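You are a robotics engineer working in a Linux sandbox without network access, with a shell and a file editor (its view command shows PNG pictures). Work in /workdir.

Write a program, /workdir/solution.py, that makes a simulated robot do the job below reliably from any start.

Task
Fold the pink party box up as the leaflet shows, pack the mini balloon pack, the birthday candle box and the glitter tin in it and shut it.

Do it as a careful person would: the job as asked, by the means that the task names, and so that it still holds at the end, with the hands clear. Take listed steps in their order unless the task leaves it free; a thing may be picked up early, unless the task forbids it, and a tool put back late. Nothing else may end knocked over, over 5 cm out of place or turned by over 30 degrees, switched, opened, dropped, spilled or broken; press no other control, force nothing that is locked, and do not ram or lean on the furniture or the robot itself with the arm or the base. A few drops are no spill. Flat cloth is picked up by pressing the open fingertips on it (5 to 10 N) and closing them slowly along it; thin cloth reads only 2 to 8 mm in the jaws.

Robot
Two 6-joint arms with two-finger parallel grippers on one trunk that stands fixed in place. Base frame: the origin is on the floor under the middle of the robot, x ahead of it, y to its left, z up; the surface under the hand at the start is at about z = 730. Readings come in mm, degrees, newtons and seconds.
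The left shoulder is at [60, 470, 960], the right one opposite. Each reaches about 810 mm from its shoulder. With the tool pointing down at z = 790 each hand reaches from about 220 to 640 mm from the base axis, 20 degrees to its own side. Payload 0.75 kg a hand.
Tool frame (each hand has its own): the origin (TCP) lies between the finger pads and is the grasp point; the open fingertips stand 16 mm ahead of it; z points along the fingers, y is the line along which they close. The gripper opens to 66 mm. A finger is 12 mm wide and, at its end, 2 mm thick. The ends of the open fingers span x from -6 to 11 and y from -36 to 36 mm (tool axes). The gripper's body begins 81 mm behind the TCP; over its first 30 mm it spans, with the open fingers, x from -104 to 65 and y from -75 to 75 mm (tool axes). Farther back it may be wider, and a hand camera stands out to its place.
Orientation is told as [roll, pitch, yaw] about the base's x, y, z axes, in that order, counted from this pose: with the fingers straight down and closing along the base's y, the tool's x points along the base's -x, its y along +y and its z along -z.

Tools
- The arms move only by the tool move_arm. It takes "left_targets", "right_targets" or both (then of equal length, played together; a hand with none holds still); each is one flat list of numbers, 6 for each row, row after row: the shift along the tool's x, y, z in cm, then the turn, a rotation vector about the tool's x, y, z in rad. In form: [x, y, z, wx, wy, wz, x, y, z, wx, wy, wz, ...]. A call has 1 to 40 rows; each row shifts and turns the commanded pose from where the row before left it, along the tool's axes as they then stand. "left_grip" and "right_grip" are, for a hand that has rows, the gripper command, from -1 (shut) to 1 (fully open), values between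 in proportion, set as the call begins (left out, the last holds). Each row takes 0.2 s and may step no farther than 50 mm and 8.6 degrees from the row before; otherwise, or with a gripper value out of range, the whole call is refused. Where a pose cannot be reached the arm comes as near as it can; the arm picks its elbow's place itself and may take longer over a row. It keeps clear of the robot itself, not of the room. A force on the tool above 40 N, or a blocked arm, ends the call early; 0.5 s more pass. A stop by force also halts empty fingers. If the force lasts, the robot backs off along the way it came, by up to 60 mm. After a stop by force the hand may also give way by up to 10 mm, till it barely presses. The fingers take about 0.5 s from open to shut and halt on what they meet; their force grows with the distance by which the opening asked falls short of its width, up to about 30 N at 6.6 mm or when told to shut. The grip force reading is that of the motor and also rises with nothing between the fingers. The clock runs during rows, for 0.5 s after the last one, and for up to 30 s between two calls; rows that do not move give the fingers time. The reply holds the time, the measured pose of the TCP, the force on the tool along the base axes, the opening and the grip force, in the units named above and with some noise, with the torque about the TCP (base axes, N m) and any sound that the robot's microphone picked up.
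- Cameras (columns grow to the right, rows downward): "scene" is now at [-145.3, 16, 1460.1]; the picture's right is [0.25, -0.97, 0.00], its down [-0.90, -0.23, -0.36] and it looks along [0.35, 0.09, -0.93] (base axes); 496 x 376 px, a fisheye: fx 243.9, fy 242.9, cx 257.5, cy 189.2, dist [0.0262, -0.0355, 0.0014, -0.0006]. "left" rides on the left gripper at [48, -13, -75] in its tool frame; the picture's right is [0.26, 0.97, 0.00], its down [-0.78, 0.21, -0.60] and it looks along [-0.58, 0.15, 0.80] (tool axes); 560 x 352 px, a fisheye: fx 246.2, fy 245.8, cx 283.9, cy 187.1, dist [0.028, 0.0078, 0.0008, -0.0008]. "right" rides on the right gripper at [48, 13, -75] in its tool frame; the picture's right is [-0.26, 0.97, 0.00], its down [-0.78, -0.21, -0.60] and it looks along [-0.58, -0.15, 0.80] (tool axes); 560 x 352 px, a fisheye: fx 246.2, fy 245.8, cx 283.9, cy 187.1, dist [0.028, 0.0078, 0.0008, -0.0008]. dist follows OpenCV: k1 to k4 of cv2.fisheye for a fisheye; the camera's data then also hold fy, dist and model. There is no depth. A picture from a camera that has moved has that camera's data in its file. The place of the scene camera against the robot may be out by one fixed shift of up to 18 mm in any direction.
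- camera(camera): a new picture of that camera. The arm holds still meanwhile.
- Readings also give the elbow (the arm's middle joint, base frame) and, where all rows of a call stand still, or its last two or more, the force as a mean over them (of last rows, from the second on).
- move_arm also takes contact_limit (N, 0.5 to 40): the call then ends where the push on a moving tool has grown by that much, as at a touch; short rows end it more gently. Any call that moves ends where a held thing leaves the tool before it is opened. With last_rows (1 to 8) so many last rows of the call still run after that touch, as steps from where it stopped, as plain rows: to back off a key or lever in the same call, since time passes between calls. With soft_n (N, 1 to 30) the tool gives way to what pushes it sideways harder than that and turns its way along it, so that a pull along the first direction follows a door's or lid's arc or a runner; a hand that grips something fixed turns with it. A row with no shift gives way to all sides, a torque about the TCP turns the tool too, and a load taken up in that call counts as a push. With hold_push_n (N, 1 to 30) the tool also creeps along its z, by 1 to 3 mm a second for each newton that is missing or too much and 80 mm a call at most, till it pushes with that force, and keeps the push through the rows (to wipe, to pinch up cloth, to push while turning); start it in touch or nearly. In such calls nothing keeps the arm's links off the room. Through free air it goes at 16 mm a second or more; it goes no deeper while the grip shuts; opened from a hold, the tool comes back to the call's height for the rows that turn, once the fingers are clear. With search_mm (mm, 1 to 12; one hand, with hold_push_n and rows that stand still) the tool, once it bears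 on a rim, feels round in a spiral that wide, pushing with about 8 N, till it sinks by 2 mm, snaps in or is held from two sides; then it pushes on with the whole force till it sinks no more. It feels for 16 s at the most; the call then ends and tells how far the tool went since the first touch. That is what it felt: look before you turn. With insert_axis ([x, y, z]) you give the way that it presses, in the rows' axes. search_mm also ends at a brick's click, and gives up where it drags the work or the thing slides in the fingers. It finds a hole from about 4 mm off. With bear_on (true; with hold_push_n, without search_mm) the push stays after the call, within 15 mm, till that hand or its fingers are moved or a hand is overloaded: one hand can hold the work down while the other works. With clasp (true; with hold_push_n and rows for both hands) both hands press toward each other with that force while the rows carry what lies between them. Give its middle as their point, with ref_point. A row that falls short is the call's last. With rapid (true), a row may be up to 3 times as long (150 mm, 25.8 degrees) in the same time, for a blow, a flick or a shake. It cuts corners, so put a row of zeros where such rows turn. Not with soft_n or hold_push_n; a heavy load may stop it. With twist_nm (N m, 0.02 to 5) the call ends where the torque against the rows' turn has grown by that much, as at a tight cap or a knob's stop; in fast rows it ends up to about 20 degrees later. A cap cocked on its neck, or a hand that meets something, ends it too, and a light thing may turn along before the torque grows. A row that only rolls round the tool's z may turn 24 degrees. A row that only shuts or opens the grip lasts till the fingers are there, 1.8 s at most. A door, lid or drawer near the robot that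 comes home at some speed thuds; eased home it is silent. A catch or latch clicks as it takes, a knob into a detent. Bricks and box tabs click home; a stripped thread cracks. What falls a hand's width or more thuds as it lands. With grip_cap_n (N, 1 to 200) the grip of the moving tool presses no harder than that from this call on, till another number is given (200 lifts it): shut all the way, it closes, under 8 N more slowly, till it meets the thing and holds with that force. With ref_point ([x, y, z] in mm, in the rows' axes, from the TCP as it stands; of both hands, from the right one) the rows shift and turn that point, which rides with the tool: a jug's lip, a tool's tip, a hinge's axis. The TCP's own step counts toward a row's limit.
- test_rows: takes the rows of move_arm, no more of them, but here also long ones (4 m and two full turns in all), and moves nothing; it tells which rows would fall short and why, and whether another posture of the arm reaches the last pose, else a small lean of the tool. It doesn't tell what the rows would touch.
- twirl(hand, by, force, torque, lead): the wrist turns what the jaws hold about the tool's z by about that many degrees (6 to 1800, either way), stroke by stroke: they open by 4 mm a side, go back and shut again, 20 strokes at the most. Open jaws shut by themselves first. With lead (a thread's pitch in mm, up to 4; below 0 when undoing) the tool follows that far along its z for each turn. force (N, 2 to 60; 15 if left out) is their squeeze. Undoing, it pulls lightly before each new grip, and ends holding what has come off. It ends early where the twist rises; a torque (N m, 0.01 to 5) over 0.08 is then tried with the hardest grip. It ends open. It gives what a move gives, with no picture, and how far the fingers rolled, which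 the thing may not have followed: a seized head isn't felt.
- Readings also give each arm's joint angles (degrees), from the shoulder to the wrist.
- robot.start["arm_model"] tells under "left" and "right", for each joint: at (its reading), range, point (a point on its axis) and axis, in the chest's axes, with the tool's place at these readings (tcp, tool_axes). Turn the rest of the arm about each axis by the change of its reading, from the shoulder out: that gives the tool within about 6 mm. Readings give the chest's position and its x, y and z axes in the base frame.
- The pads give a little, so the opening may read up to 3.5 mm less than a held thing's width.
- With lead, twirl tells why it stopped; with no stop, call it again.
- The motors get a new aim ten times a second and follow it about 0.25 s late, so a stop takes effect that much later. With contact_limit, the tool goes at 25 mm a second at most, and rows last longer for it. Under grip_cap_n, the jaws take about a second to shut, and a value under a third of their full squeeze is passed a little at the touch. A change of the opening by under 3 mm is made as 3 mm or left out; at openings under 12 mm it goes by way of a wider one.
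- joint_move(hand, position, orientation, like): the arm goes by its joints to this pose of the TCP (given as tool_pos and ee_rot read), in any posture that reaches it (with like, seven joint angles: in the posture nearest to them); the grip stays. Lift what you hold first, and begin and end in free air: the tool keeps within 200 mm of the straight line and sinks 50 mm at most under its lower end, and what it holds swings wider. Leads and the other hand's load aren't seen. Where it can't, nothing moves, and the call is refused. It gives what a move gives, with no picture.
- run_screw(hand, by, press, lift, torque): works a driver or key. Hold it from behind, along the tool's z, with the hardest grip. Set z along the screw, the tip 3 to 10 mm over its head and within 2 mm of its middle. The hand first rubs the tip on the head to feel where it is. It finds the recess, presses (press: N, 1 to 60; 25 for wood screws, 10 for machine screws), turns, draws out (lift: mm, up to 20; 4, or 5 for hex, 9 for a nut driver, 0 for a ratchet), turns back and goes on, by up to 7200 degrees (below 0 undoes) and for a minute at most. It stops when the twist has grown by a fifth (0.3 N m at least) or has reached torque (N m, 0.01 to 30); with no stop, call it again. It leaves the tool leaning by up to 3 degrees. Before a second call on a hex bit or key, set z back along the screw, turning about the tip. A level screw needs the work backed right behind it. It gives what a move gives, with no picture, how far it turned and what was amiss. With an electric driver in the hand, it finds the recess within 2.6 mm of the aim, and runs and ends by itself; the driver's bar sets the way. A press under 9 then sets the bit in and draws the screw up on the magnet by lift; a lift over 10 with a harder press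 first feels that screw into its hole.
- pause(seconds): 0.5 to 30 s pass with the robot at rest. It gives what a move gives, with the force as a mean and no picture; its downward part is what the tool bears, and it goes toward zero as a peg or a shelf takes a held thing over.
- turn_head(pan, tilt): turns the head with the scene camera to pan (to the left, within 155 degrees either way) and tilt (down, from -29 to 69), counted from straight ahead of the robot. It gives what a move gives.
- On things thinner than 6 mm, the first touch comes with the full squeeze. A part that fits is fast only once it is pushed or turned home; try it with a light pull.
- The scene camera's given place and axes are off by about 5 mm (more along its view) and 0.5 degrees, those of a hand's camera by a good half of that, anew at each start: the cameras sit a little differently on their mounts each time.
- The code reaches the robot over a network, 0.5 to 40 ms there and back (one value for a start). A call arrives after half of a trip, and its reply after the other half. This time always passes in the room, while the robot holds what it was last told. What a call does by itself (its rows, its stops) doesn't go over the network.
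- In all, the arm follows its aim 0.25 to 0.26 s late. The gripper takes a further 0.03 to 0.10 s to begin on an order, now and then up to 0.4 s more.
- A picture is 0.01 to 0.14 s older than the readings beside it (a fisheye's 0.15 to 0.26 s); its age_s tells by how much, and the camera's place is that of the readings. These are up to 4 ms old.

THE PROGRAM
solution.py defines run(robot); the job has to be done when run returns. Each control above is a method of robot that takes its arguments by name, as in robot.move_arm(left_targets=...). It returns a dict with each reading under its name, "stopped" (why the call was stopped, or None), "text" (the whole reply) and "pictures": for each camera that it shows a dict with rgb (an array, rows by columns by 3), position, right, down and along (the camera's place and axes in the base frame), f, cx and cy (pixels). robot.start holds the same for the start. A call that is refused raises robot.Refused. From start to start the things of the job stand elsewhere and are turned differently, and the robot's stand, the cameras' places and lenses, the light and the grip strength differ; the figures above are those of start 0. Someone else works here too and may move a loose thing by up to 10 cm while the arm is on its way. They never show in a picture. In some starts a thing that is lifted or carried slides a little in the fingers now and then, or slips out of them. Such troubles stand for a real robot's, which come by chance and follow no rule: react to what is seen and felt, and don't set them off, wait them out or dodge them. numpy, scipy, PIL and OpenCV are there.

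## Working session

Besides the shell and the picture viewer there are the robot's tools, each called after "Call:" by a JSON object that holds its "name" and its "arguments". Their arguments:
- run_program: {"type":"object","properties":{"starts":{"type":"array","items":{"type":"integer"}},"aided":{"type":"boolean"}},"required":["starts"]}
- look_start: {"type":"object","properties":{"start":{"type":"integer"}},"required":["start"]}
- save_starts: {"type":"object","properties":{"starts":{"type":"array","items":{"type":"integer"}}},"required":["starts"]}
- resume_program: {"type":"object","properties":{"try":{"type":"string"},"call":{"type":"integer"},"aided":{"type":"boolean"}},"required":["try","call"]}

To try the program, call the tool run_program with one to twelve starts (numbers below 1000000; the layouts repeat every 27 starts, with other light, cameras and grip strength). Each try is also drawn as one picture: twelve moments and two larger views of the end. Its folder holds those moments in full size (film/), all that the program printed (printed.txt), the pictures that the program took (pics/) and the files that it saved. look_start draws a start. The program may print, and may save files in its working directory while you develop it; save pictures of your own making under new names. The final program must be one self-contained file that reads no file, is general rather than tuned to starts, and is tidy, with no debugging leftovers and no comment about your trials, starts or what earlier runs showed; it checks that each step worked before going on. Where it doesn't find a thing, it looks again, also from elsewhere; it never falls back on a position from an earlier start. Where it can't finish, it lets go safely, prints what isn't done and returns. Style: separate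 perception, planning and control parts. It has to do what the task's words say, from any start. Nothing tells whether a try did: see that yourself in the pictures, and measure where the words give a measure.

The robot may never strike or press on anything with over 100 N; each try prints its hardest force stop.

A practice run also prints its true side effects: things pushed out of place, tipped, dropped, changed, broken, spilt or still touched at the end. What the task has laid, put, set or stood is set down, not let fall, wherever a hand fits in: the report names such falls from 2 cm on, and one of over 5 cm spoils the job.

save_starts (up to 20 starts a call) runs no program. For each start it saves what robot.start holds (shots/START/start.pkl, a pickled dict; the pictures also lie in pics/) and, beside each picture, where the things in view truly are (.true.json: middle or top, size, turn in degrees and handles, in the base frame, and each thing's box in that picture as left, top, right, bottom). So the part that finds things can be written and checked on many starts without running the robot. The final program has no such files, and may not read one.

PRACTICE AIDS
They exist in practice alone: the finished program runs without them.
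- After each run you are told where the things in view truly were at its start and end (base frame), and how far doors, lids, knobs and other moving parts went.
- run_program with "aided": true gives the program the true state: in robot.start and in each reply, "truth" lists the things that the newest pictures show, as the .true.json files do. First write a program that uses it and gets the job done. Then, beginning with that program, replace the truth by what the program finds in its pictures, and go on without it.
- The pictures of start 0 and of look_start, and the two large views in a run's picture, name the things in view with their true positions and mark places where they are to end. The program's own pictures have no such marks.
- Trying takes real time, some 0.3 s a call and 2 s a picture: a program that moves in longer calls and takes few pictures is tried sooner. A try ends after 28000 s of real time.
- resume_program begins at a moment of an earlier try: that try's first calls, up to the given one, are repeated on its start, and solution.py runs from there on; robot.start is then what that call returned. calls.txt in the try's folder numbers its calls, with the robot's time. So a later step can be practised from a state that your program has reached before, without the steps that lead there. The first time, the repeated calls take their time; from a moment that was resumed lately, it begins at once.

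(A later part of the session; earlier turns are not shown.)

```bash
cd /workdir; sed -n 420,570p src/steps.py; cat src/control.py
```

```text
            self.shift_box(place)
            self.let_go(self.left, 30, 60)

    def pack_goods(self):
        self.move_box(PACKING_PLACE)
        self.park(self.left)
        for name in GOODS:
            if name not in self.packed:
                self.pack(name)
        self.park(self.right)

    # The lid

    def bend_flap(self, name, side, top, slope):
        """Pinches a flap of the lid by its corner and turns it about its crease."""
        arm, first = self.arm_at(side), self.box.angles[name]
        self.approach(arm, lambda box: backed(corner_grip(box, name, side, first, slope), 55), 30)
        box, rest = self.box, 0.59 * top - 8
        self.move(arm, [corner_grip(box, name, side, first, slope)], speed=70)
        self.pinch(arm)
        self.move(arm, [corner_grip(box, name, side, a, slope) for a in np.linspace(first, top, 9)[1:]], spin=30, still=5)
        self.move(arm, [corner_grip(box, name, side, a, slope) for a in np.linspace(top, rest, 5)[1:]], spin=40)
        self.let_go(arm, 20, 45)
        self.look(arm, expected={name: rest})
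        self.check_fold(name, 18)

    def crimp_flap(self, name, side, top, slope):
        """Folds a bent flap nearly flat on the lid, so that it springs back to a little over square."""
        arm, box = self.arm_at(side), self.box
        start = box.angles[name] - 8
        self.swing(arm, backed(crimp_grip(box, name, side, start, 38, slope), 40), gap=38)
        self.move(arm, [crimp_grip(box, name, side, a, 38, slope) for a in np.linspace(start, 128, 8)], speed=50)
        for angle in (145, top):
            gap = 1.5 + 34 * np.sin(np.radians(angle))
            self.move(arm, [crimp_grip(box, name, side, angle, gap, slope)], gap=gap, still=2, grip_cap_n=15)
        self.wait(SETTING_TIME)
        self.move(arm, [crimp_grip(box, name, side, 135, 40, slope)], gap=40, grip_cap_n=200)
        path = [crimp_grip(box, name, side, a, 40, slope) for a in (115, 95)]
        self.move(arm, path + [backed(path[-1], 50)])
        self.look(arm, expected={name: 0.63 * (top - 7.6)})
        self.check_fold(name, 80)

    def fold_wing(self, side, bend_slope, crimp_slope):
        name = SIDE_NAME[side] + " lid wing"
        if self.box.angles[name] < 18:
            self.bend_flap(name, side, 75, bend_slope)
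        if self.box.angles[name] < 80:
            self.crimp_flap(name, side, 160, crimp_slope)

    def fold_lid_flaps(self):
        self.move_box(CLOSING_PLACE)
        if self.box.angles["right lid wing"] < 80:
            self.hold_ridge(LEFT, 35)
            if self.box.angles["tuck flap"] < 18:
                self.bend_flap("tuck flap", RIGHT, 88, 16)
            self.fold_wing(RIGHT, 32, 70)
            self.release(self.left)
        self.hold_ridge(RIGHT, 35)
        self.fold_wing(LEFT, 26, 66)

    def shut_lid(self):
        """One finger pushes the lid down while the other holds the tuck flap in, till that is behind the front wall."""
        arm = self.left
        if not self.right.push.any():
            self.move_box(CLOSING_PLACE)
            self.hold_ridge(RIGHT, 35)
        span = np.linalg.norm(np.subtract(*lid_span(self.box, 0, TUCKED)))

        def start(box):
            return lid_hand(box, box.angles["lid"], box.angles["tuck flap"] - 10, span, -1)
        self.approach(arm, lambda box: raised(start(box), 50), span)
        box = self.box
        self.move(arm, [start(box)], speed=60)
        states = [*np.linspace((box.angles["lid"], box.angles["tuck flap"] - 10), (6, 80), 5)[1:], (10, 95), (16, 109)]
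        states += [(lid, TUCKED) for lid in (24, 34, 44, 50, 57, 63, 70)]
        self.move(arm, [lid_hand(box, *state, span, -1) for state in states], speed=50)
        self.move(arm, [lid_hand(box, 74, TUCKED, 50, 1)], gap=50)
        self.move(arm, [lid_hand(box, 77, TUCKED, OPENING, 1)], gap=OPENING)
        self.move(arm, [lid_hand(box, a, TUCKED, OPENING, 1) for a in (83, 90)], speed=30)
        arm.push = -8 * Z
        self.grip(arm, OPENING)
        self.wait(SETTING_TIME)
        self.let_up(arm, [raised(arm.goal, 15), raised(arm.goal, 80)], speed=40)
        self.release(self.right)
        self.box = box.folded({"tuck flap": 89})
        self.look(self.left, self.right, expected={"lid": 90})
        self.check_fold("lid", 82)

    # The whole

    def get_ready(self):
        self.calibrate()
        self.first_place = self.box.place

    def clear_hands(self):
        """Opens both hands and takes them out of the way, first the one that has more room."""
        arms = sorted((self.left, self.right), key=lambda arm: -way_out(arm, self.other(arm), self.box)[0])
        for action in (self.back_out, self.park):
            for arm in arms:
                try:
                    action(arm)
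                except (Trouble, self.robot.Refused) as trouble:
                    print(f"The {arm.side} hand is hindered: {trouble}")

    def back_out(self, arm):
        out = way_out(arm, self.other(arm), self.box)[1]
        arm.aim, arm.trim[:] = arm.joints.copy(), 0
        self.let_up(arm, [blend(arm.hand, out, 0.06)])
        self.move(arm, [arm.goal, arm.goal, out], gap=arm.gap + 16, grip_cap_n=200)

    def stages(self):
        """What each stage is called, what does it and which creases it works on."""
        return [("finding the blank", self.get_ready, []),
                ("raising the front and back walls", self.raise_long_walls, ["back wall", "front wall", "left wall top"]),
                ("folding in the ears", self.fold_ears, ears_of(LEFT) + ears_of(RIGHT)),
                ("rolling the left wall", self.close_left_side, side_creases(LEFT)),
                ("rolling the right wall", self.close_right_side, side_creases(RIGHT) + ears_of(RIGHT)),
                ("packing the goods", self.pack_goods, []),
                ("folding the lid's flaps", self.fold_lid_flaps, ["tuck flap", "left lid wing", "right lid wing"]),
                ("shutting the lid", self.shut_lid, ["lid", "tuck flap"])]

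    def attempt(self, what, stage, creases, tries=3):
        for again in range(tries):
            try:
                if again:
                    self.survey(creases)
                stage()
                return True
            except (Trouble, self.robot.Refused) as trouble:
                print(f"Trouble in {what}: {trouble}")
                self.clear_hands()
        return False

    def run(self):
        stages = self.stages()
        while stages and self.attempt(*stages[0]):
            stages.pop(0)
        if stages:
            print("Not done: " + ", ".join(stage[0] for stage in stages) + ".")
        else:
            self.clear_hands()
            print("The box is folded, packed and shut.")


def run(robot):
    Job(robot).run()
from plan import *

# ---------------------------------------------------------------------------
# Control. A hand's pose is that of the point between the ends of its fingers.
# ---------------------------------------------------------------------------

TIP = pose([2.5, 0, 16])
OPENING = 66.0
SAG = np.array([0.15, 0.152, 0.135, 0.85, 0.85, 0.85])
DEAD_BAND = np.array([0.27, 0.0, 0.48, 0.18, 0.16, 0.38])
DEAD_BAND_BY_LOAD = np.array([0.0, 0.093, 0.0, 0.0, 0.0, 0.0])
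PUSH_GAIN = 1.3
ROW_TIME = 0.2
ROW_LIMIT = (48.0, 8.4)
JOINT_STEP = 10.0


def camera_mount(side):
    m = 1 if side == "left" else -1
    axes = np.array([[0.2560 * m, 0.9667, 0], [-0.7757, 0.2054 * m, -0.5968], [-0.5769, 0.1528 * m, 0.8024]])
    return pose([48, -13 * m, -75], Rotation.from_matrix(axes.T).as_matrix())


class Head:
    """Carries the scene camera. Its errors are a shift and a turn."""

    doubt = np.array([12.0] * 3 + [0.6] * 3)
    closeness = 0.3

    def __init__(self):
        self.errors = np.zeros(6)

    def camera_at(self, told, errors=None):
        e = self.errors if errors is None else errors
        return told @ pose(e[:3], from_rotvec(e[3:]))


class Arm:
    """One arm: its calibration, its state and the rows that drive it."""

    doubt = np.array([0.7, 0.7, 0.7, 2.0, 2.0, 3.0, 6.0, 6.0, 4.0, 3.0, 3.0, 3.0, 0.35, 0.35, 0.35])
    closeness = 1.0

    def __init__(self, start, side):
        self.side = side
        self.chain = Chain(start, side)
        self.mount = camera_mount(side)
        self.errors = np.zeros(15)
        self.joints = self.chain.home.copy()
        self.read(start)
        self.resync()

    def hand_at(self, q, errors=None):
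        """True hand pose for joint readings. Errors: joint zeros, shoulder shift, camera shift and turn."""
        e = self.errors if errors is None else errors
        return pose(e[6:9]) @ self.chain.forward(q + e[:6]) @ TIP

    def camera_at(self, q, errors=None):
        e = self.errors if errors is None else errors
        mount = pose(e[9:12], from_rotvec(e[12:15])) @ pose(rotation=self.mount[:3, :3])
        return self.hand_at(q, e) @ inverse(TIP) @ pose(self.mount[:3, 3]) @ mount

    def joints_for(self, hand, seed=None):
        """Joint readings for a hand pose, next to the seed if one is given; None if out of reach."""
        tool = pose(-self.errors[6:9]) @ hand @ inverse(TIP)
        q = self.chain.posture(tool) if seed is None else self.chain.solve(tool, seed + self.errors[:6])
        if q is None or not self.chain.within(q - self.errors[:6]):
            return None
        return q - self.errors[:6]

    @property
    def hand(self):
        return self.hand_at(self.joints)

    @property
    def goal(self):
        return self.hand_at(self.aim)

    def read(self, reply):
        s = self.side
        self.reading = pose(reply[s + "_tool_pos"], from_rpy(reply[s + "_ee_rot"]))
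        rough = np.array(reply[s + "_joint angles"], float)[JOINTS]
        fine = self.chain.solve(self.reading, rough)
        self.joints = rough if fine is None or np.abs(fine - rough).max() > 1 else fine
        self.gap = reply[s + "_finger_gap"]
        self.force = np.array(reply.get(s + "_mean force", reply[s + "_contact_force"]), float)

    def resync(self):
        """The robot has set its command so that the arm stays; how exactly is not known."""
        self.command = self.chain.forward(self.joints - SAG * self.chain.load(self.joints))
        self.command_known = False
        self.aim = self.joints.copy()
        self.lead = np.zeros(6)
        self.trim = np.zeros(6)
        self.push, self.push_point = np.zeros(3), np.zeros(3)

    def command_for(self, q):
        """The commanded pose that takes the joints on to q, given their sag and their friction."""
        self.lead = np.clip(self.lead + (q - self.aim) / 0.15, -1, 1)
        self.aim = q
        weight, load = self.chain.load(q), self.chain.load(q, -PUSH_GAIN * self.push, apply(TIP, self.push_point))
        if self.push[2] < -4:
            self.lead[1] = np.sign(weight - load)[1]
        band = DEAD_BAND + DEAD_BAND_BY_LOAD * np.abs(weight)
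        return self.chain.forward(q + self.trim - SAG * load + band * self.lead)

    def row_to(self, command):
        step = inverse(self.command) @ command
        self.command = command
        return [*(step[:3, 3] / 10), *np.radians(to_rotvec(step[:3, :3]))]


class Body:
    """Both arms, moved by hand poses in the base frame."""

    def __init__(self, robot):
        self.robot = robot
        self.left, self.right = Arm(robot.start, "left"), Arm(robot.start, "right")
        self.heard = ""
        self.box = None

    def take(self, reply):
        self.left.read(reply)
        self.right.read(reply)
        self.heard += str(reply.get("heard", ""))
        return reply

    def wake(self, arm):
        """Makes the commanded pose known; the hand has to be in free air."""
        q = arm.joints
        command = arm.chain.forward(q - SAG * arm.chain.load(q))
        self.take(self.robot.joint_move(hand=arm.side, position=command[:3, 3].tolist(),
                                        orientation=to_rpy(command[:3, :3]).tolist()))
        arm.resync()
        arm.command, arm.command_known, arm.aim = command, True, q

    def other(self, arm):
        return self.right if arm is self.left else self.left

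    def play(self, arm, path, gap=None, still=0, partner=None, **options):
        """Runs through joint positions while the other hand goes to `partner`."""
        paths, other = {arm: list(path)}, self.other(arm)
        if partner is not None:
            paths[other] = [other.joints_for(blend(other.goal, partner, (i + 1) / len(path)), other.aim)
                            for i in range(len(path))]
        rows = {mover: [] for mover in paths}
        for i in range(len(path) + still):
            ends = {mover: (mover.command, mover.command_for(qs[min(i, len(qs) - 1)])) for mover, qs in paths.items()}
            parts = 1 + int(max((np.array(gap_between(*pair)) / ROW_LIMIT).max() for pair in ends.values()))
            for mover, pair in ends.items():
                rows[mover] += [mover.row_to(blend(*pair, (part + 1) / parts)) for part in range(parts)]
        call = dict(options)
        if gap is not None:
            call[arm.side + "_grip"] = float(np.clip(2 * gap / OPENING - 1, -1, 1))
        for first in range(0, len(rows[arm]), 40):
            for mover in rows:
                call[mover.side + "_targets"] = np.ravel(rows[mover][first:first + 40]).tolist()
            reply = self.take(self.robot.move_arm(**call))
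            if not reply["stopped"] and "out of reach" not in reply["text"]:
                continue
            kept = other.aim, other.push
            arm.resync()
            other.resync()
            if "left the tool" not in (reply["stopped"] or ""):
                raise Trouble((reply["stopped"] or f"the {arm.side} arm fell short").split(";")[0])
            if partner is None and kept[1].any():
                other.push = kept[1]
                self.play(other, [kept[0]])
            reached = np.abs(np.array(path) - arm.joints).max(1).argmin()
            return self.play(arm, path[reached:], gap, still, partner, **options)

    @staticmethod
    def line(arm, *poses, speed=110, spin=30):
        """Joint positions along straight lines through the poses."""
        path, here = [arm.aim], arm.goal
        for target in poses:
            distance, angle = gap_between(here, target)
            rows = max(1, int(np.ceil(max(distance / speed, angle / spin) / ROW_TIME)))
            while True:
                part = [path[-1]]
                for row in range(1, rows + 1):
                    part.append(arm.joints_for(blend(here, target, row / rows), part[-1]))
                    if part[-1] is None:
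                        raise Trouble(f"the {arm.side} arm does not reach {np.round(target[:3, 3])}")
                if np.abs(np.diff(part, axis=0)).max() < JOINT_STEP or rows > 60:
                    break
                rows += 1 + rows // 2
            path += part[1:]
            here = target
        return path[1:]

    def move(self, arm, poses, speed=110, spin=30, **options):
        self.play(arm, self.line(arm, *poses, speed=speed, spin=spin), **options)

    def swing(self, arm, target, gap=None, **options):
        """To a pose by the joints, round what stands in the way."""
        if not arm.command_known:
            self.wake(arm)
        end = arm.joints_for(target)
        if end is None:
            raise Trouble(f"the {arm.side} arm does not reach {np.round(target[:3, 3])}")
        path = [arm.aim]
        for stop in free_way(arm, self.other(arm), self.box, end, max(arm.gap, gap or 0)):
            probe = [arm.chain.forward(q) for q in np.linspace(path[-1], stop, 11)]
            distance, angle = 10 * np.max([gap_between(a, b) for a, b in zip(probe, probe[1:])], axis=0)
            rows = int(np.ceil(max(distance / 35, angle / 6.8, np.abs(stop - path[-1]).max() / 8, 1)))
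            path += list(np.linspace(path[-1], stop, rows + 1)[1:])
        arm.trim[:] = 0
        self.play(arm, path[1:], gap=gap, **options)

    def grip(self, arm, gap, still=2, **options):
        self.play(arm, [arm.aim], gap=gap, still=still, **options)

    def glide(self, arm, target, away=9 * Z, **options):
        """Comes to a pose exactly: no joint turns back on the last stretch, and the error on the way is taken up."""
        end = arm.joints_for(target, arm.aim)
        near = None if end is None else arm.joints_for(pose(away) @ target, end)
        if near is None:
            raise Trouble(f"the {arm.side} arm does not reach {np.round(target[:3, 3])}")
        step = np.where(near < end, -1, 1) * np.maximum(np.abs(near - end), 0.4)
        self.play(arm, self.line(arm, arm.hand_at(end + 2.5 * step)) + [end + 1.7 * step, end + step], **options)
        arm.trim += np.clip(arm.aim - arm.joints, -1, 1)
        self.play(arm, [end + step / 2, end], **options)

    def press(self, arm, contact, force, point=(0, 0, 0)):
        """Comes down on a surface and bears on it."""
        self.glide(arm, contact)
        arm.push, arm.push_point = -force * Z, np.array(point, float)
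        self.play(arm, [arm.aim])
        height = (apply(arm.hand, point) - apply(contact, point))[2]
        if abs(height) > 0.7:
            self.move(arm, [raised(contact, height)])

    def let_up(self, arm, poses, **options):
        """Stops pushing and moves on."""
        arm.push = np.zeros(3)
        self.move(arm, poses, **options)

    def wait(self, seconds):
        self.take(self.robot.pause(seconds=seconds))

    def arm_at(self, side):
        return self.left if side == LEFT else self.right

    def let_go(self, arm, gap=44, distance=70):
        here = arm.goal
        self.let_up(arm, [here, here, backed(here, distance)], gap=gap, grip_cap_n=200)

    def release(self, arm):
        """Takes away a hand that bears on something."""
        self.let_up(arm, [backed(arm.hand, 12), backed(arm.hand, 90)])

    def park(self, arm, **options):
        self.swing(arm, hand_pose(PARKING[arm.side], -Z, -X), **options)
```

```bash
cd /workdir; cat src/plan.py src/box.py src/watch.py
```

```text
from room import *

# ---------------------------------------------------------------------------
# Planning: hand poses for the moves that fold the box
# ---------------------------------------------------------------------------


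PARKING = {"left": (330, 400, 1010), "right": (330, -150, 1000)}


def hand_pose(point, pointing, camera):
    """The fingers point along `pointing`; the small camera is on the side of `camera`."""
    z = unit(pointing)
    y = unit(np.cross(z, camera))
    return pose(point, np.column_stack([np.cross(y, z), y, z]))


def slant(side, outward, ahead=0.0):
    """Downward; the wrist stands out to one side of the box and towards its lid by these angles."""
    return -unit([np.tan(np.radians(ahead)), side * np.tan(np.radians(outward)), 1])


def pitched(x, angle, height=0.0):
    """The blank raised, with its lid end turned up about the line across it at x."""
    return pose(height * Z) @ hinge([x, 0, 0], Y, -angle)


def drag_stance(box):
    """Both fingertips on the blank's floor, at the end of it where the hand has more room."""
    return max((box.frame @ hand_pose([x, 0, CARD + 1], -Z, -X) for x in (35, -30)),
               key=lambda hand: min(40, room_left(apply(hand, PALM))))


def lever_stance(box):
    """One fingertip inside the front wall's crease, the other beyond its edge: the pose, the first one's inset, the span.

    A flat wall is taken at its thumb notch, which leaves the jaws more room."""
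    panel, angle = PANELS["front wall"], np.radians(box.angles["front wall"])
    length, aside = (47.0, -1.2) if angle < 0.15 else (panel.length, 30.0)
    reach, height = length * np.cos(angle), length * np.sin(angle)
    inset = np.clip(61 - reach, 6, 16)
    pivot = panel.crease - panel.out * inset + aside * Y + CARD / 2 * Z
    hand = box.frame @ pose(pivot, turn(panel.axis, -2.65)) @ hand_pose(panel.out * 65.3 / 2, -Z, Y)
    return hand, inset, inset + reach - 0.09 * height


def wall_grip(box, angle):
    """The front wall pinched from its edge, as it stands at that angle."""
    return box.folded({"front wall": angle}).frames()["front wall"] @ hand_pose([-72.5, 30, CARD / 2], X, Y)


def flap_grip(box, side, y):
    """A flat side flap pinched from its end, with the fingertips that far from the box's middle."""
    return box.frames()[SIDE_NAME[side] + " outer wall"] @ hand_pose([-5, side * y, CARD / 2], -side * Y, -X)


def back_grip(box):
    """The back wall pinched from its left upper corner."""
    return box.frames()["back wall"] @ hand_pose([96.5, 71, CARD / 2], turn(Z, -41) @ -Y, X)


def hold_down(box, side):
    """Both fingertips on a flat outer wall."""
    return box.frame @ hand_pose([0, side * 118, CARD + 1], slant(side, 22), side * Y)


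# The hand's slant (outward, ahead) and its turn about itself at the start, the middle and the end of an ear's way.
EAR_STANCE = {
    (LEFT, "back"): ((39, 41, 41), (5, -13, -20), (113, 158, 142)),
    (LEFT, "front"): ((32, 26, 26), (1, 2, 4), (82, 56, 50)),
    (RIGHT, "back"): ((29, 31, 30), (-1, -15, -20), (104, 133, 135)),
    (RIGHT, "front"): ((17, 18, 32), (-7, -9, 8), (76, 38, 26)),
}
EAR_GAP = {"back": 36.0, "front": 26.0}


def ear_push(box, side, end, angle, away=0.0):
    """The ear stands between the fingers, and the outer one's tip pushes it near its lower edge."""
    name, sign = f"{SIDE_NAME[side]} {end} ear", 1 if end == "back" else -1
    outward, ahead, spin = (np.interp(angle, [0, 72, 144], knots) for knots in EAR_STANCE[side, end])
    wall = np.interp(angle, [0, 100], [box.angles[end + " wall"], 90])
    axes, ear = box.frame[:3, :3], box.folded({name: angle, end + " wall": wall}).frames()[name]
    reach = np.interp(angle, [0, 80, 144], [37, 31, 38])
    tip = hand_pose(apply(ear, [sign * 65.5, side * (80 + reach), 0]),
                    axes @ slant(side, outward, ahead), axes @ turn(Z, side * spin) @ X)
    finger = np.array([1, sign * side, 1])
    depth = apply(inverse(ear) @ tip, FINGER[FINGER[:, 2] == 0] * finger)[:, 2].max()
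    return pose(-(depth + away) * ear[:3, 2]) @ tip @ pose([0, -finger[1] * EAR_GAP[end] / 2, 0])


def side_wall(box, side, outer, top, inner):
    """The inner wall's frame with the three creases of that side at these angles."""
    name = SIDE_NAME[side]
    angles = {name + " outer wall": outer, name + " wall top": top, name + " inner wall": inner}
    return box.folded(angles).frames()[name + " inner wall"]


def side_grip(box, side, outer, top):
    """The inner wall pinched from its edge."""
    return side_wall(box, side, outer, top, 0) @ hand_pose([-14, side * 177, CARD / 2], -side * Y, X)


def astride(box, side, tip, gap, lean):
    """The jaws close across a side of the box; `tip` is the end of the finger that is nearer to the box's middle."""
    hand = hand_pose((0, 0, 0), box.frame[:3, :3] @ slant(side, lean), box.frame[:3, 0])
    return pose(tip + gap / 2 * hand[:3, 1] * np.sign(hand[:3, 1] @ box.frame[:3, 1] * side)) @ hand


def flap_sweep(box, side, gap):
    """The inner finger comes down outside a raised side flap and, well below its edge, pushes it over the ears."""
    edge = apply(inverse(box.frame) @ box.frames()[SIDE_NAME[side] + " inner wall"], [0, side * 199, 0])
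    out, low = max(side * edge[1], 130) + 24, np.clip(edge[2] - 18, 45, 63)
    stations = ((out, edge[2] + 30), (out, low), (out - 40, low), (75, 63), (44, 63))
    return [astride(box, side, apply(box.frame, [-14, side * y, z]), gap, 0) for y, z in stations]


def roll_push(box, side, angles, reach, gap, lean=0.0):
    """The inner finger bears with its tip on the inner wall, that far from its crease."""
    return astride(box, side, apply(side_wall(box, side, *angles), [-14, side * (145 + reach), -1]), gap, lean)


def flap_watch(box, side):
    """The hand stands over a side flap that is to be rolled."""
    return box.frame @ hand_pose([-14, side * 150, 130], -Z, X)


def wall_squeeze(box, side, height, gap, lean):
    """The jaws astride a side wall, the outer fingertip against it at that height."""
    return astride(box, side, apply(box.frame, [-14, side * 84.8, height]), -gap, lean)


def ridge_hold(box, side, lean=18):
    """Both fingertips on top of a finished side wall."""
    return box.frame @ hand_pose([-10, side * 80, 60], slant(side, lean), side * Y)


def ear_draw(box, side, part):
    """The fingers lie across the top edges of both ears and have drawn them that part of the way: pose and gap."""
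    name = SIDE_NAME[side]
    goal = {"front wall": 94, "back wall": 95.5, name + " front ear": 104, name + " back ear": 104}
    frames = box.folded({crease: box.angles[crease] + part * (goal[crease] - box.angles[crease]) for crease in goal}).frames()
    a, b = (apply(frames[f"{name} {end} ear"], [sign * 95.5, side * 116.6, CARD / 2])
            for end, sign in (("front", -1), ("back", 1)))
    hand = hand_pose((a + b) / 2, box.frame[:3, :3] @ slant(side, 48), side * box.frame[:3, 1])
    return hand @ pose([-8, 0, 9]), np.linalg.norm(a - b) - 8


def wall_pinch(box, side):
    """A finished side wall between the jaws."""
    return box.frame @ hand_pose([-24, side * 80, 30], -Z, X)


def goods_grip(frame, pitch):
    """A thing taken by its long sides. Its frame lies under its middle, with x along its length."""
    return frame @ hand_pose([-1, 0, 5.5], slant(LEFT, 0, -pitch), X)


def lid_flap(name, side):
    """For a flap of the lid: the way along its crease to the end where the hand is, and a point on that crease."""
    if name == "tuck flap":
        return side * Y, PANELS[name].crease + side * 48 * Y
    return X, PANELS[name].crease + 174 * X


def corner_grip(box, name, side, angle, slope=30, camera=1):
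    """A flap of the lid pinched from its corner."""
    along, point = lid_flap(name, side)
    out, a = PANELS[name].out, np.radians(slope)
    grip = hand_pose(point + 28 * out, -along * np.cos(a) - out * np.sin(a), camera * out)
    return box.folded({name: angle}).frames()[name] @ grip


def crimp_grip(box, name, side, angle, gap, slope=62, camera=1):
    """The jaws astride a crease of the lid: one finger behind the lid, the other with its tip on the flap."""
    along, point = lid_flap(name, side)
    out, a, frames = PANELS[name].out, np.radians(slope), box.folded({name: angle}).frames()
    tip = apply(inverse(frames["lid"]) @ frames[name], point - 20 * along + 34 * out - 3.5 * Z)
    return frames["lid"] @ hand_pose(tip - gap / 2 * Z, -along * np.cos(a) - out * np.sin(a), -camera * along)


TUCKED = 121.0


def lid_span(box, lid, tuck):
    """Where one fingertip bears on the lid and the other on the tuck flap."""
    frames = box.folded({"lid": lid, "tuck flap": tuck}).frames()
    return apply(frames["lid"], [170, 22, -0.5]), apply(frames["tuck flap"], [232, 22, -0.5])


def lid_hand(box, lid, tuck, gap, finger):
    """The jaws astride the tuck flap's crease, with the back finger (1) on the lid or the front one (-1) on the flap."""
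    level = unit(np.subtract(*lid_span(box, np.clip(lid, 20, 58), TUCKED)))
    left, tip = box.frame[:3, 1], lid_span(box, lid, tuck)[finger < 0]
    return hand_pose(tip - finger * level * gap / 2, turn(level, -8) @ np.cross(left, level), -left)


def viewpoint(target, bearing, tilt, spin, distance):
    """The hand's camera is that far from the target; the fingers lean by `tilt` and point towards `bearing`."""
    axes = turn(turn(Z, bearing) @ -Y, tilt) @ turn(Z, spin) @ FINGERS_DOWN
    return pose(target - axes @ (distance * unit([-0.27, 0, 1]) + [45, 0, -91]), axes)


# Hand poses from which the blank's pictures tell an arm's errors apart best.
CALIBRATION_POSES = {
    "left": [viewpoint([400, 230, TABLE], *stance) for stance in (
        (-30, 20, -90, 200), (-45, 20, -120, 200), (60, 45, 135, 240), (75, 35, -120, 200),
        (-180, 35, -45, 200), (60, 50, 15, 240), (-15, 30, 45, 200), (-75, 40, 150, 200))],
    "right": [viewpoint([370, 150, TABLE], *stance) for stance in (
        (60, 40, -75, 240), (30, 25, 15, 200), (120, 55, -30, 280), (120, 45, 45, 240),
        (30, 25, -180, 200), (105, 35, -165, 200), (75, 40, 105, 240), (75, 55, -90, 240))],
}
SURVEY_STANCE = {"left": (-50, 25, 50, 330), "right": (60, 25, -60, 330)}
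SEARCH_POSES = [viewpoint([x, y, TABLE], 45, 10, 0, 300) for x, y in ((310, -130), (450, -180), (450, -30), (330, 60))]


def plan_grasp(arm, name, frame, spot):
    """The hand's poses for taking a thing and for setting it down, with the arm as little stretched as may be."""
    choices = []
    for pitch in (18, 22, 26, 30, 34):
        place = goods_grip(spot, pitch)
        end = arm.joints_for(place)
        for spin in np.arange(0, 360, 20) if name == "glitter tin" else (0, 180, -8, 8, 172, 188):
            pick = goods_grip(frame @ pose(rotation=turn(Z, spin)), pitch)
            q = arm.joints_for(pick)
            if q is None or end is None or arm.joints_for(raised(pick, 80), q) is None:
                continue
            crooked = 0 if name == "glitter tin" else abs(wrap(spin, 180))
            tight = max(0, 10 - room_left(apply(pick, PALM)))
            cost = pitch + crooked + 3 * tight + 2 * max(0, 42 - q[2]) + (abs(q[5] - end[5]) + 2 * abs(q[5] - arm.aim[5])) / 60
            choices.append((cost, pick, place))
    if not choices:
        raise Trouble(f"the {name} is out of reach")
    return min(choices, key=lambda choice: choice[0])[1:]
from geom import *

# ---------------------------------------------------------------------------
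# The box. Its frame lies on the table under the middle of the floor, with x
# towards the lid. Outlines and creases are those of the flat blank.
# ---------------------------------------------------------------------------

TABLE = 730.0
CARD = 3.0
LEFT, RIGHT = 1, -1
SIDE_NAME = {LEFT: "left", RIGHT: "right"}


class Panel:
    """A piece of card. `crease` is a point of its crease, `out` points from there across the panel."""

    def __init__(self, parent, crease, out, outline):
        self.parent = parent
        self.crease = np.array([*crease, CARD / 2])
        self.out = np.array([*out, 0.0])
        self.axis = np.cross(self.out, Z)
        self.outline = np.array(outline, float)
        self.length = ((self.outline - self.crease[:2]) @ self.out[:2]).max()
        low, high = self.outline.min(0), self.outline.max(0)
        xs, ys = (np.linspace(a, b, int((b - a) / 6) + 2) for a, b in zip(low, high))
        grid = np.array([(x, y, CARD / 2) for x in xs for y in ys])
        self.grid = grid[self.covers(grid, -1.5)]

    def covers(self, points, margin=0.0):
        """Which points of the flat blank's plane lie on this panel."""
        contour = self.outline.astype(np.float32)
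        return np.array([cv2.pointPolygonTest(contour, (float(x), float(y)), True) > margin for x, y in points[:, :2]])


def both_halves(half):
    return half + [(x, -y) for x, y in reversed(half) if y]


def cut_panels():
    panels = {
        "floor": Panel(None, (0, 0), (1, 0), both_halves([(-51.5, 83.3), (51.5, 83.3)])),
        "front wall": Panel("floor", (-51.5, 0), (-1, 0), both_halves(
            [(-98, 0), (-101, 7), (-107.3, 10), (-107.3, 80), (-51.5, 80)])),
        "back wall": Panel("floor", (51.5, 0), (1, 0), both_halves([(51.5, 80), (106.4, 80)])),
        "lid": Panel("back wall", (106.4, 0), (1, 0), both_halves([(106.4, 72), (206.2, 72)])),
        "tuck flap": Panel("lid", (206.2, 0), (1, 0), both_halves(
            [(206.2, 67.7), (235, 67.7), (243, 66), (249.4, 61.8), (253.7, 55.3), (255.2, 47.7)])),
    }
    ear = [(54.5, 80), (54.5, 127.7), (89.5, 127.7), (104.5, 100), (104.5, 80)]
    for m, side in SIDE_NAME.items():
        for name, parent, y, outline in (
                ("front ear", "front wall", 80, [(-x, y) for x, y in ear]),
                ("back ear", "back wall", 80, ear),
                ("outer wall", "floor", 83.3, [(-53, 83.3), (-53, 138.3), (53, 138.3), (53, 83.3)]),
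                ("wall top", side + " outer wall", 138.3, [(-49.3, 138.3), (-49.3, 145), (49.3, 145), (49.3, 138.3)]),
                ("inner wall", side + " wall top", 145, [(-49.3, 145), (-46.3, 197), (46.3, 197), (49.3, 145)]),
                ("lid wing", "lid", 72, [(107.5, 72), (112.5, 85), (122.7, 98.5), (135, 108.2), (152, 118.3), (184, 118.3), (199, 72)])):
            panels[f"{side} {name}"] = Panel(parent, (0, m * y), (0, m), [(x, m * y) for x, y in outline])
        panels[side + " wall top"].length += panels[side + " inner wall"].length
    return panels


PANELS = cut_panels()


class Box:
    """Where the box stands and how far each crease is folded."""

    def __init__(self, x, y, yaw, angles=None, tilt=np.eye(4)):
        self.place = np.array([x, y, yaw], float)
        self.tilt = tilt
        self.angles = {name: 0.0 for name in PANELS if name != "floor"}
        self.angles.update(angles or {})

    @property
    def frame(self):
        return pose([*self.place[:2], TABLE], turn(Z, self.place[2])) @ self.tilt

    def folded(self, changes):
        return Box(*self.place, {**self.angles, **changes}, self.tilt)

    def frames(self):
        """For each panel, the pose that takes points of the flat blank to the room."""
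        frames = {"floor": self.frame}
        for name, angle in self.angles.items():
            panel = PANELS[name]
            frames[name] = frames[panel.parent] @ hinge(panel.crease, panel.axis, angle)
        return frames


# The goods in the order of packing: length, width and height.
GOODS = {"balloon pack": (72.0, 56.0, 16.0), "candle box": (68.0, 40.0, 16.0), "glitter tin": (44.0, 44.0, 17.0)}
from control import *
from sight import *

# ---------------------------------------------------------------------------
# Looking: takes the pictures and keeps track of where things are
# ---------------------------------------------------------------------------

HEAD_POSES = ((10, 54), (30, 62), (-5, 62))
TABLE_MIDDLE = (350, 200, 0)
GOODS_MIDDLE = np.array([410, -120, TABLE + 25])
GOODS_LEVELS = (TABLE + 9, TABLE)


class Lookout(Body):

    def __init__(self, robot):
        super().__init__(robot)
        self.head = Head()
        self.box = Box(*TABLE_MIDDLE)

    def view(self, arm=None):
        """A picture from a hand's camera, or else from the scene camera."""
        name = arm.side if arm else "scene"
        if arm:
            self.wait(0.5)
        picture = self.robot.camera(camera=name)["pictures"][name]
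        if arm:
            return View(picture, arm, arm.joints.copy())
        axes = np.array([picture["right"], picture["down"], picture["along"]]).T
        return View(picture, self.head, pose(picture["position"], Rotation.from_matrix(axes).as_matrix()))

    def look(self, *arms, expected=(), lifted=False):
        """Sees where the box is now. `expected` tells how far the creases that were worked on should be folded."""
        views = [self.view()] + [self.view(arm) for arm in arms]
        self.box = track(views, self.box.folded(dict(expected)), list(expected), lifted)
        if not lifted and not shows(views, self.box):
            raise Trouble("the box is not where it was")

    def find_box(self):
        """Looks all over the table for the box, if need be with the head turned. Returns the picture that shows it."""
        for pan, tilt in HEAD_POSES:
            self.take(self.robot.turn_head(pan=pan, tilt=tilt))
            scene = self.view()
            box = search_table(scene, Box(*TABLE_MIDDLE, self.box.angles), 220, range(-72, 73, 4))
            box = fit_outline([scene], box, doubt_of(box, 10), (30, 20, 12, 8))[0]
            if shows([scene], box):
                self.box = box
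                return scene
        raise Trouble("the box is not to be seen")

    def survey(self, creases):
        """Finds the box anew and looks from three sides how far these creases are folded."""
        views = [self.find_box()]
        if creases:
            target = np.clip(self.box.frame[:3, 3], (330, 80, TABLE + 30), (400, 190, TABLE + 30))
            for arm in (self.left, self.right):
                self.swing(arm, viewpoint(target, *SURVEY_STANCE[arm.side]), gap=OPENING)
                views.append(self.view(arm))
                self.park(arm)
        for _ in range(2):
            self.box = track(views, self.box, creases)

    def calibrate(self):
        """Pictures of the flat blank from many sides tell how far hands and cameras are from where they are read."""
        self.find_box()
        self.park(self.right, gap=OPENING)
        for _ in range(3):
            before, views = self.box.place, []
            for arm in (self.left, self.right):
                for hand in CALIBRATION_POSES[arm.side]:
                    self.swing(arm, hand, gap=OPENING)
                    views.append(self.view(arm))
                self.park(arm)
            views.append(self.find_box())
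            if np.abs(self.box.place - before).max() < 5:
                break
        carriers = [self.left, self.right, self.head]
        self.box = fit_outline(views, self.box, doubt_of(self.box, 30), (45, 35, 25, 15, 8, 5, 4, 3), carriers)[0]
        if sum(blur(view, self.box) > 0.8 for view in views) > 3:
            for carrier in carriers:
                carrier.errors[:] = 0
            raise Trouble("the cameras do not agree on the blank")

    def locate(self, name, views, near, reach, levels=GOODS_LEVELS):
        top = spot_goods(views, name, near, reach)
        return None if top is None else fit_goods(views, name, top, levels)

    def find(self, name):
        """The frame under one of the goods; the right hand looks from several places if the scene camera fails."""
        frame = self.locate(name, [self.view()], GOODS_MIDDLE, 260)
        for hand in SEARCH_POSES:
            if frame is None:
                self.swing(self.right, hand, gap=OPENING)
                frame = self.locate(name, [self.view(), self.view(self.right)], GOODS_MIDDLE, 320)
        if frame is None:
            raise Trouble(f"the {name} is not to be seen")
        return frame
```

```bash
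cd /workdir; cat dev/traced.py dev/sum.sh; cat src/geom.py | sed -n 1,93p; ls runs | tail -30
```

```text
"""Job with a trace of every call (uses the truth only for printing)"""
import sys; sys.path[:0]=['/workdir/dev','/workdir/src']
from base import Logged, readlog
from steps import *
import pickle,copy,inspect,time
np.set_printoptions(suppress=True,linewidth=200,precision=1)
def sh(n): return ''.join(w[0] for w in n.split())+('g' if 'wing' in n else '') if ' ' in n else n
def f(v,p=0): return '['+' '.join('%.*f'%(p,x) for x in v)+']'
SKIP={'take','play','move','grip','wait','view','let_up','where','say','look','views','attempt','run','<lambda>','<listcomp>'}
class Traced(Job):
    ARM=('errors','command','command_known','aim','lead','trim','push','push_point')
    def __init__(s,robot,resume=None):
        s.tf=open('trace.txt','w'); s.T={}; s.G={}; s.ang={n:0. for n in CREASES}; s.shown=dict(s.ang); s.now=robot.start.get('t',0); s.true=None; s.states={}; s.mover=None; s.base=0
        super().__init__(Logged(robot)); s.truth(robot.start)
        if resume:
            S=pickle.load(open('/workdir/runs/%s/states.pkl'%resume[0],'rb')); k=resume[1]; d=S[k]; s.base=k
            for a,x in zip((s.left,s.right),d['arms']): a.__dict__.update(x)
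            s.head.errors=d['head']; s.box=Box(*d['box'][0],*d['box'][1:]); s.__dict__.update({k:v for k,v in d['job'].items()}); s.ang={**d['ang'],**{n:x['now'] for n,x in s.T.items() if n in PANELS}}
    @property
    def call(s): return s.base+s.robot.n-1
    def keep(s,label):
        s.states[s.call]=copy.deepcopy(dict(arms=[{k:getattr(a,k) for k in s.ARM} for a in(s.left,s.right)],head=s.head.errors,box=(s.box.place,s.box.angles,s.box.tilt),ang=s.ang,job={k:getattr(s,k) for k in('first_place','packed')}))
        pickle.dump(s.states,open('states.pkl','wb')); s.say('== %s'%label)
    def say(s,t): s.tf.write('%d %.0fs %s\n'%(s.call,s.now,t)); s.tf.flush()
    def where(s):
        out=[]; fr=inspect.currentframe()
        while fr:
            n=fr.f_code.co_name
            if n not in SKIP and '/src/' in fr.f_code.co_filename: out.append(n+(':%d'%fr.f_lineno if fr.f_code.co_filename.endswith('steps.py') and not any(':' in x for x in out) else ''))
            fr=fr.f_back
        k=[i for i,x in enumerate(out) if ':' in x]
        return '<'.join(out[max(0,k[0]-1):k[0]+2] if k else out[:1])
    def truth(s,o):
        if 'truth' not in o: return
        t=o['truth']; t=t['things'] if isinstance(t,dict) else t
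        s.G.update({x['name']:x for x in t}); s.T={x['name'].replace('pink party ','').replace('box ',''):x for x in t}
        s.ang.update({n:x['now'] for n,x in s.T.items() if n in PANELS})
        if 'box' not in s.T: return
        b=s.T['box']; p=np.array(b['centre'][:2]+[b['yaw']+90],float); N=[n for n in s.T if n in PANELS]
        def mk(x): return Box(*x[:3],s.ang,pose(x[3]*Z,from_rotvec([*x[4:],0])))
        def res(x):
            F=mk(x).frames(); r=[apply(F['floor'],CARD/2*Z)-b['centre']]
            for n in N:
                d=apply(F[n],PANELS[n].crease)-s.T[n]['pivot']; ax=F[n][:3,:3]@PANELS[n].axis; r+=[d-ax*(d@ax),30*np.cross(ax,s.T[n]['axis'])]
            return np.concatenate(r+[.01*x[3:]])
        s.true=mk(least_squares(res,np.r_[p,b['centre'][2]-731,0,0],max_nfev=8).x)
    def take(s,o):
        super().take(o); s.truth(o); s.now=o.get('t',s.now); a=s.mover; t=s.where()
        if a:
            B=(s.true or s.box).frame; t+=' %s %s e%s g%.1f F%s'%(a.side[0],f((inverse(B)@a.hand)[:3,3]),f(B[:3,:3].T@(a.hand-a.goal)[:3,3]),a.gap,f(B[:3,:3].T@a.force))
        ch=[n for n in CREASES if abs(s.ang[n]-s.shown[n])>2.5]; t+=' '+' '.join('%s=%.0f'%(sh(n),s.ang[n]) for n in ch); s.shown.update({n:s.ang[n] for n in ch})
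        if s.true:
            p=np.r_[s.true.frame[:2,3],heading(s.true.frame),s.true.frame[2,3]-TABLE]
            if np.abs(p-getattr(s,'shownp',0)).max()>2.5: t+=' box'+f(p); s.shownp=p
        if o.get('stopped'): t+=' STOP '+o['stopped'][:80]
        if o.get('heard'): t+=' HEARD '+str(o['heard'])
        if 'out of reach' in o.get('text',''): t+=' OUT '+[v for k,v in o.items() if 'out of reach' in k][0][:110]
        if a or ch or not t.startswith(('calib','approach')): s.say(t)
        return o
    def play(s,a,*x,**k):
        s.mover=a
        try: return super().play(a,*x,**k)
        finally: s.mover=None
    def view(s,arm=None):
        v=super().view(arm); s.truth(s.robot.last); s.robot.note('view',cam=arm.side if arm else 'scene',state=v.state,errors=v.carrier.errors.copy()); return v
    def look(s,*arms,expected=(),lifted=False):
        s.robot.note('look',box=(s.box.place,s.box.angles,s.box.tilt),expected=dict(expected),lifted=lifted); pre=s.box
        try: super().look(*arms,expected=expected,lifted=lifted)
        finally:
            s.robot.note('seen',box=(s.box.place,s.box.angles,s.box.tilt),true=s.true and (s.true.place,s.true.angles,s.true.tilt))
            def d(a,b): e=inverse(b.frame)@a.frame; return f(e[:3,3],1)+f(to_rotvec(e[:3,:3]),1)
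            s.say('LOOK '+s.where()+' moved'+d(s.box,pre)+(' err'+d(s.box,s.true) if s.true else '')+' '+' '.join('%s=%.0f'%(sh(n),s.box.angles[n])+('(%.0f)'%s.ang[n] if n in s.T else '') for n in CREASES if n in expected or (n in s.T and abs(s.box.angles[n]-s.ang[n])>4)))
    def locate(s,name,*a,**k):
        F=super().locate(name,*a,**k); t=[x for n,x in s.G.items() if n.endswith(name)]
        s.say('LOCATE %s %s'%(name,None if F is None else f([*F[:3,3],heading(F)],1)+(' true%s'%f(t[0]['centre'][:2]+[t[0]['foot_top_z'][0],t[0]['yaw']+90]) if t else ''))); return F
    def calibrate(s):
        super().calibrate(); s.say('CAL %s %s %s box%s true%s'%(f(s.left.errors,1),f(s.right.errors,1),f(s.head.errors,1),f(s.box.place,1),s.true and f(s.true.place,1)))
    def survey(s,creases):
        super().survey(creases); s.say('SURVEY %s true%s '%(f(s.box.place),s.true and f(s.true.place))+' '.join('%s=%.0f(%.0f)'%(sh(n),s.box.angles[n],s.ang[n]) for n in creases))
    def clear_hands(s):
        e=sys.exc_info()[1]; s.say('CLEAR %s'%e); super().clear_hands()
for name in 'get_ready raise_long_walls drag_blank lever_front_wall raise_front_wall hand_over crease_left_flap take_back_wall crease_right_flap raise_back_wall fold_ears hold fold_ear close_left_side close_right_side raise_side draw_ears roll_side pack_goods pack fold_lid_flaps fold_wing shut_lid'.split():
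    def wrapit(name):
        def g(s,*a,**k): s.keep(name+str(list(a) or '')); return getattr(Job,name)(s,*a,**k)
        return g
    setattr(Traced,name,wrapit(name))
SKIP.add('g')
#!/bin/bash
# sum.sh RUN : the notable lines of all traces of a run
for d in /workdir/runs/$1*; do echo "-- $(basename $d) $(tail -1 $d/trace.txt | cut -c1-30)"; grep -E "STOP|HEARD|CLEAR s|CLEAR t|OUT|SURVEY" $d/trace.txt | sed 's/STOP stopped in row/STOP/' | cut -c1-${2:-170}; done
import numpy as np
import cv2
from scipy.ndimage import map_coordinates
from scipy.optimize import least_squares
from scipy.spatial import cKDTree
from scipy.spatial.transform import Rotation

# ---------------------------------------------------------------------------
# Geometry. Lengths are in mm, angles in degrees, poses are 4 x 4 matrices.
# ---------------------------------------------------------------------------

X, Y, Z = np.eye(3)
FINGERS_DOWN = np.diag([-1.0, 1.0, -1.0])


class Trouble(Exception):
    """A step did not work out."""


def unit(v):
    v = np.asarray(v, float)
    return v / (np.linalg.norm(v, axis=-1, keepdims=True) + 1e-12)


def turn(axis, angle):
    x, y, z = unit(axis)
    k = np.array([[0, -z, y], [z, 0, -x], [-y, x, 0]])
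    a = np.radians(angle)
    return np.eye(3) + np.sin(a) * k + (1 - np.cos(a)) * k @ k


def from_rotvec(v):
    return turn(v, np.linalg.norm(v))


def to_rotvec(r):
    return np.degrees(cv2.Rodrigues(np.ascontiguousarray(r))[0].ravel())


def pose(position=(0, 0, 0), rotation=None):
    t = np.eye(4)
    t[:3, 3] = position
    if rotation is not None:
        t[:3, :3] = rotation
    return t


def inverse(t):
    return pose(-t[:3, :3].T @ t[:3, 3], t[:3, :3].T)


def apply(t, points):
    return np.asarray(points, float) @ t[:3, :3].T + t[:3, 3]


def hinge(point, axis, angle):
    r = turn(axis, angle)
    return pose(np.asarray(point, float) - r @ point, r)


def raised(hand, height):
    return pose(height * Z) @ hand


def backed(hand, distance):
    return hand @ pose(-distance * Z)


def blend(a, b, f):
    r = a[:3, :3] @ from_rotvec(f * to_rotvec(a[:3, :3].T @ b[:3, :3]))
    return pose(a[:3, 3] + f * (b[:3, 3] - a[:3, 3]), r)


def gap_between(a, b):
    """Distance and angle between two poses."""
    return (np.linalg.norm(a[:3, 3] - b[:3, 3]),
            np.linalg.norm(to_rotvec(a[:3, :3].T @ b[:3, :3])))


def from_rpy(rpy):
    return Rotation.from_euler("xyz", rpy, degrees=True).as_matrix() @ FINGERS_DOWN


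def to_rpy(r):
    return Rotation.from_matrix(r @ FINGERS_DOWN).as_euler("xyz", degrees=True)


def heading(t):
    return np.degrees(np.arctan2(t[1, 0], t[0, 0]))


def wrap(angle, period=360.0):
    return (angle + period / 2) % period - period / 2
063_start9
064_start9
065_start9
066_start9
067_start9
068_start9
069_start9
070_start9
071_start9
072_start9
073_start27
074_start27
074_start28
074_start29
075_start28
076_start28
077_start32
077_start38
077_start41
077_start44
077_start49
077_start52
078_start41
079_start38
080_start31
080_start32
080_start41
080_start49
080_start51
080_start52
```

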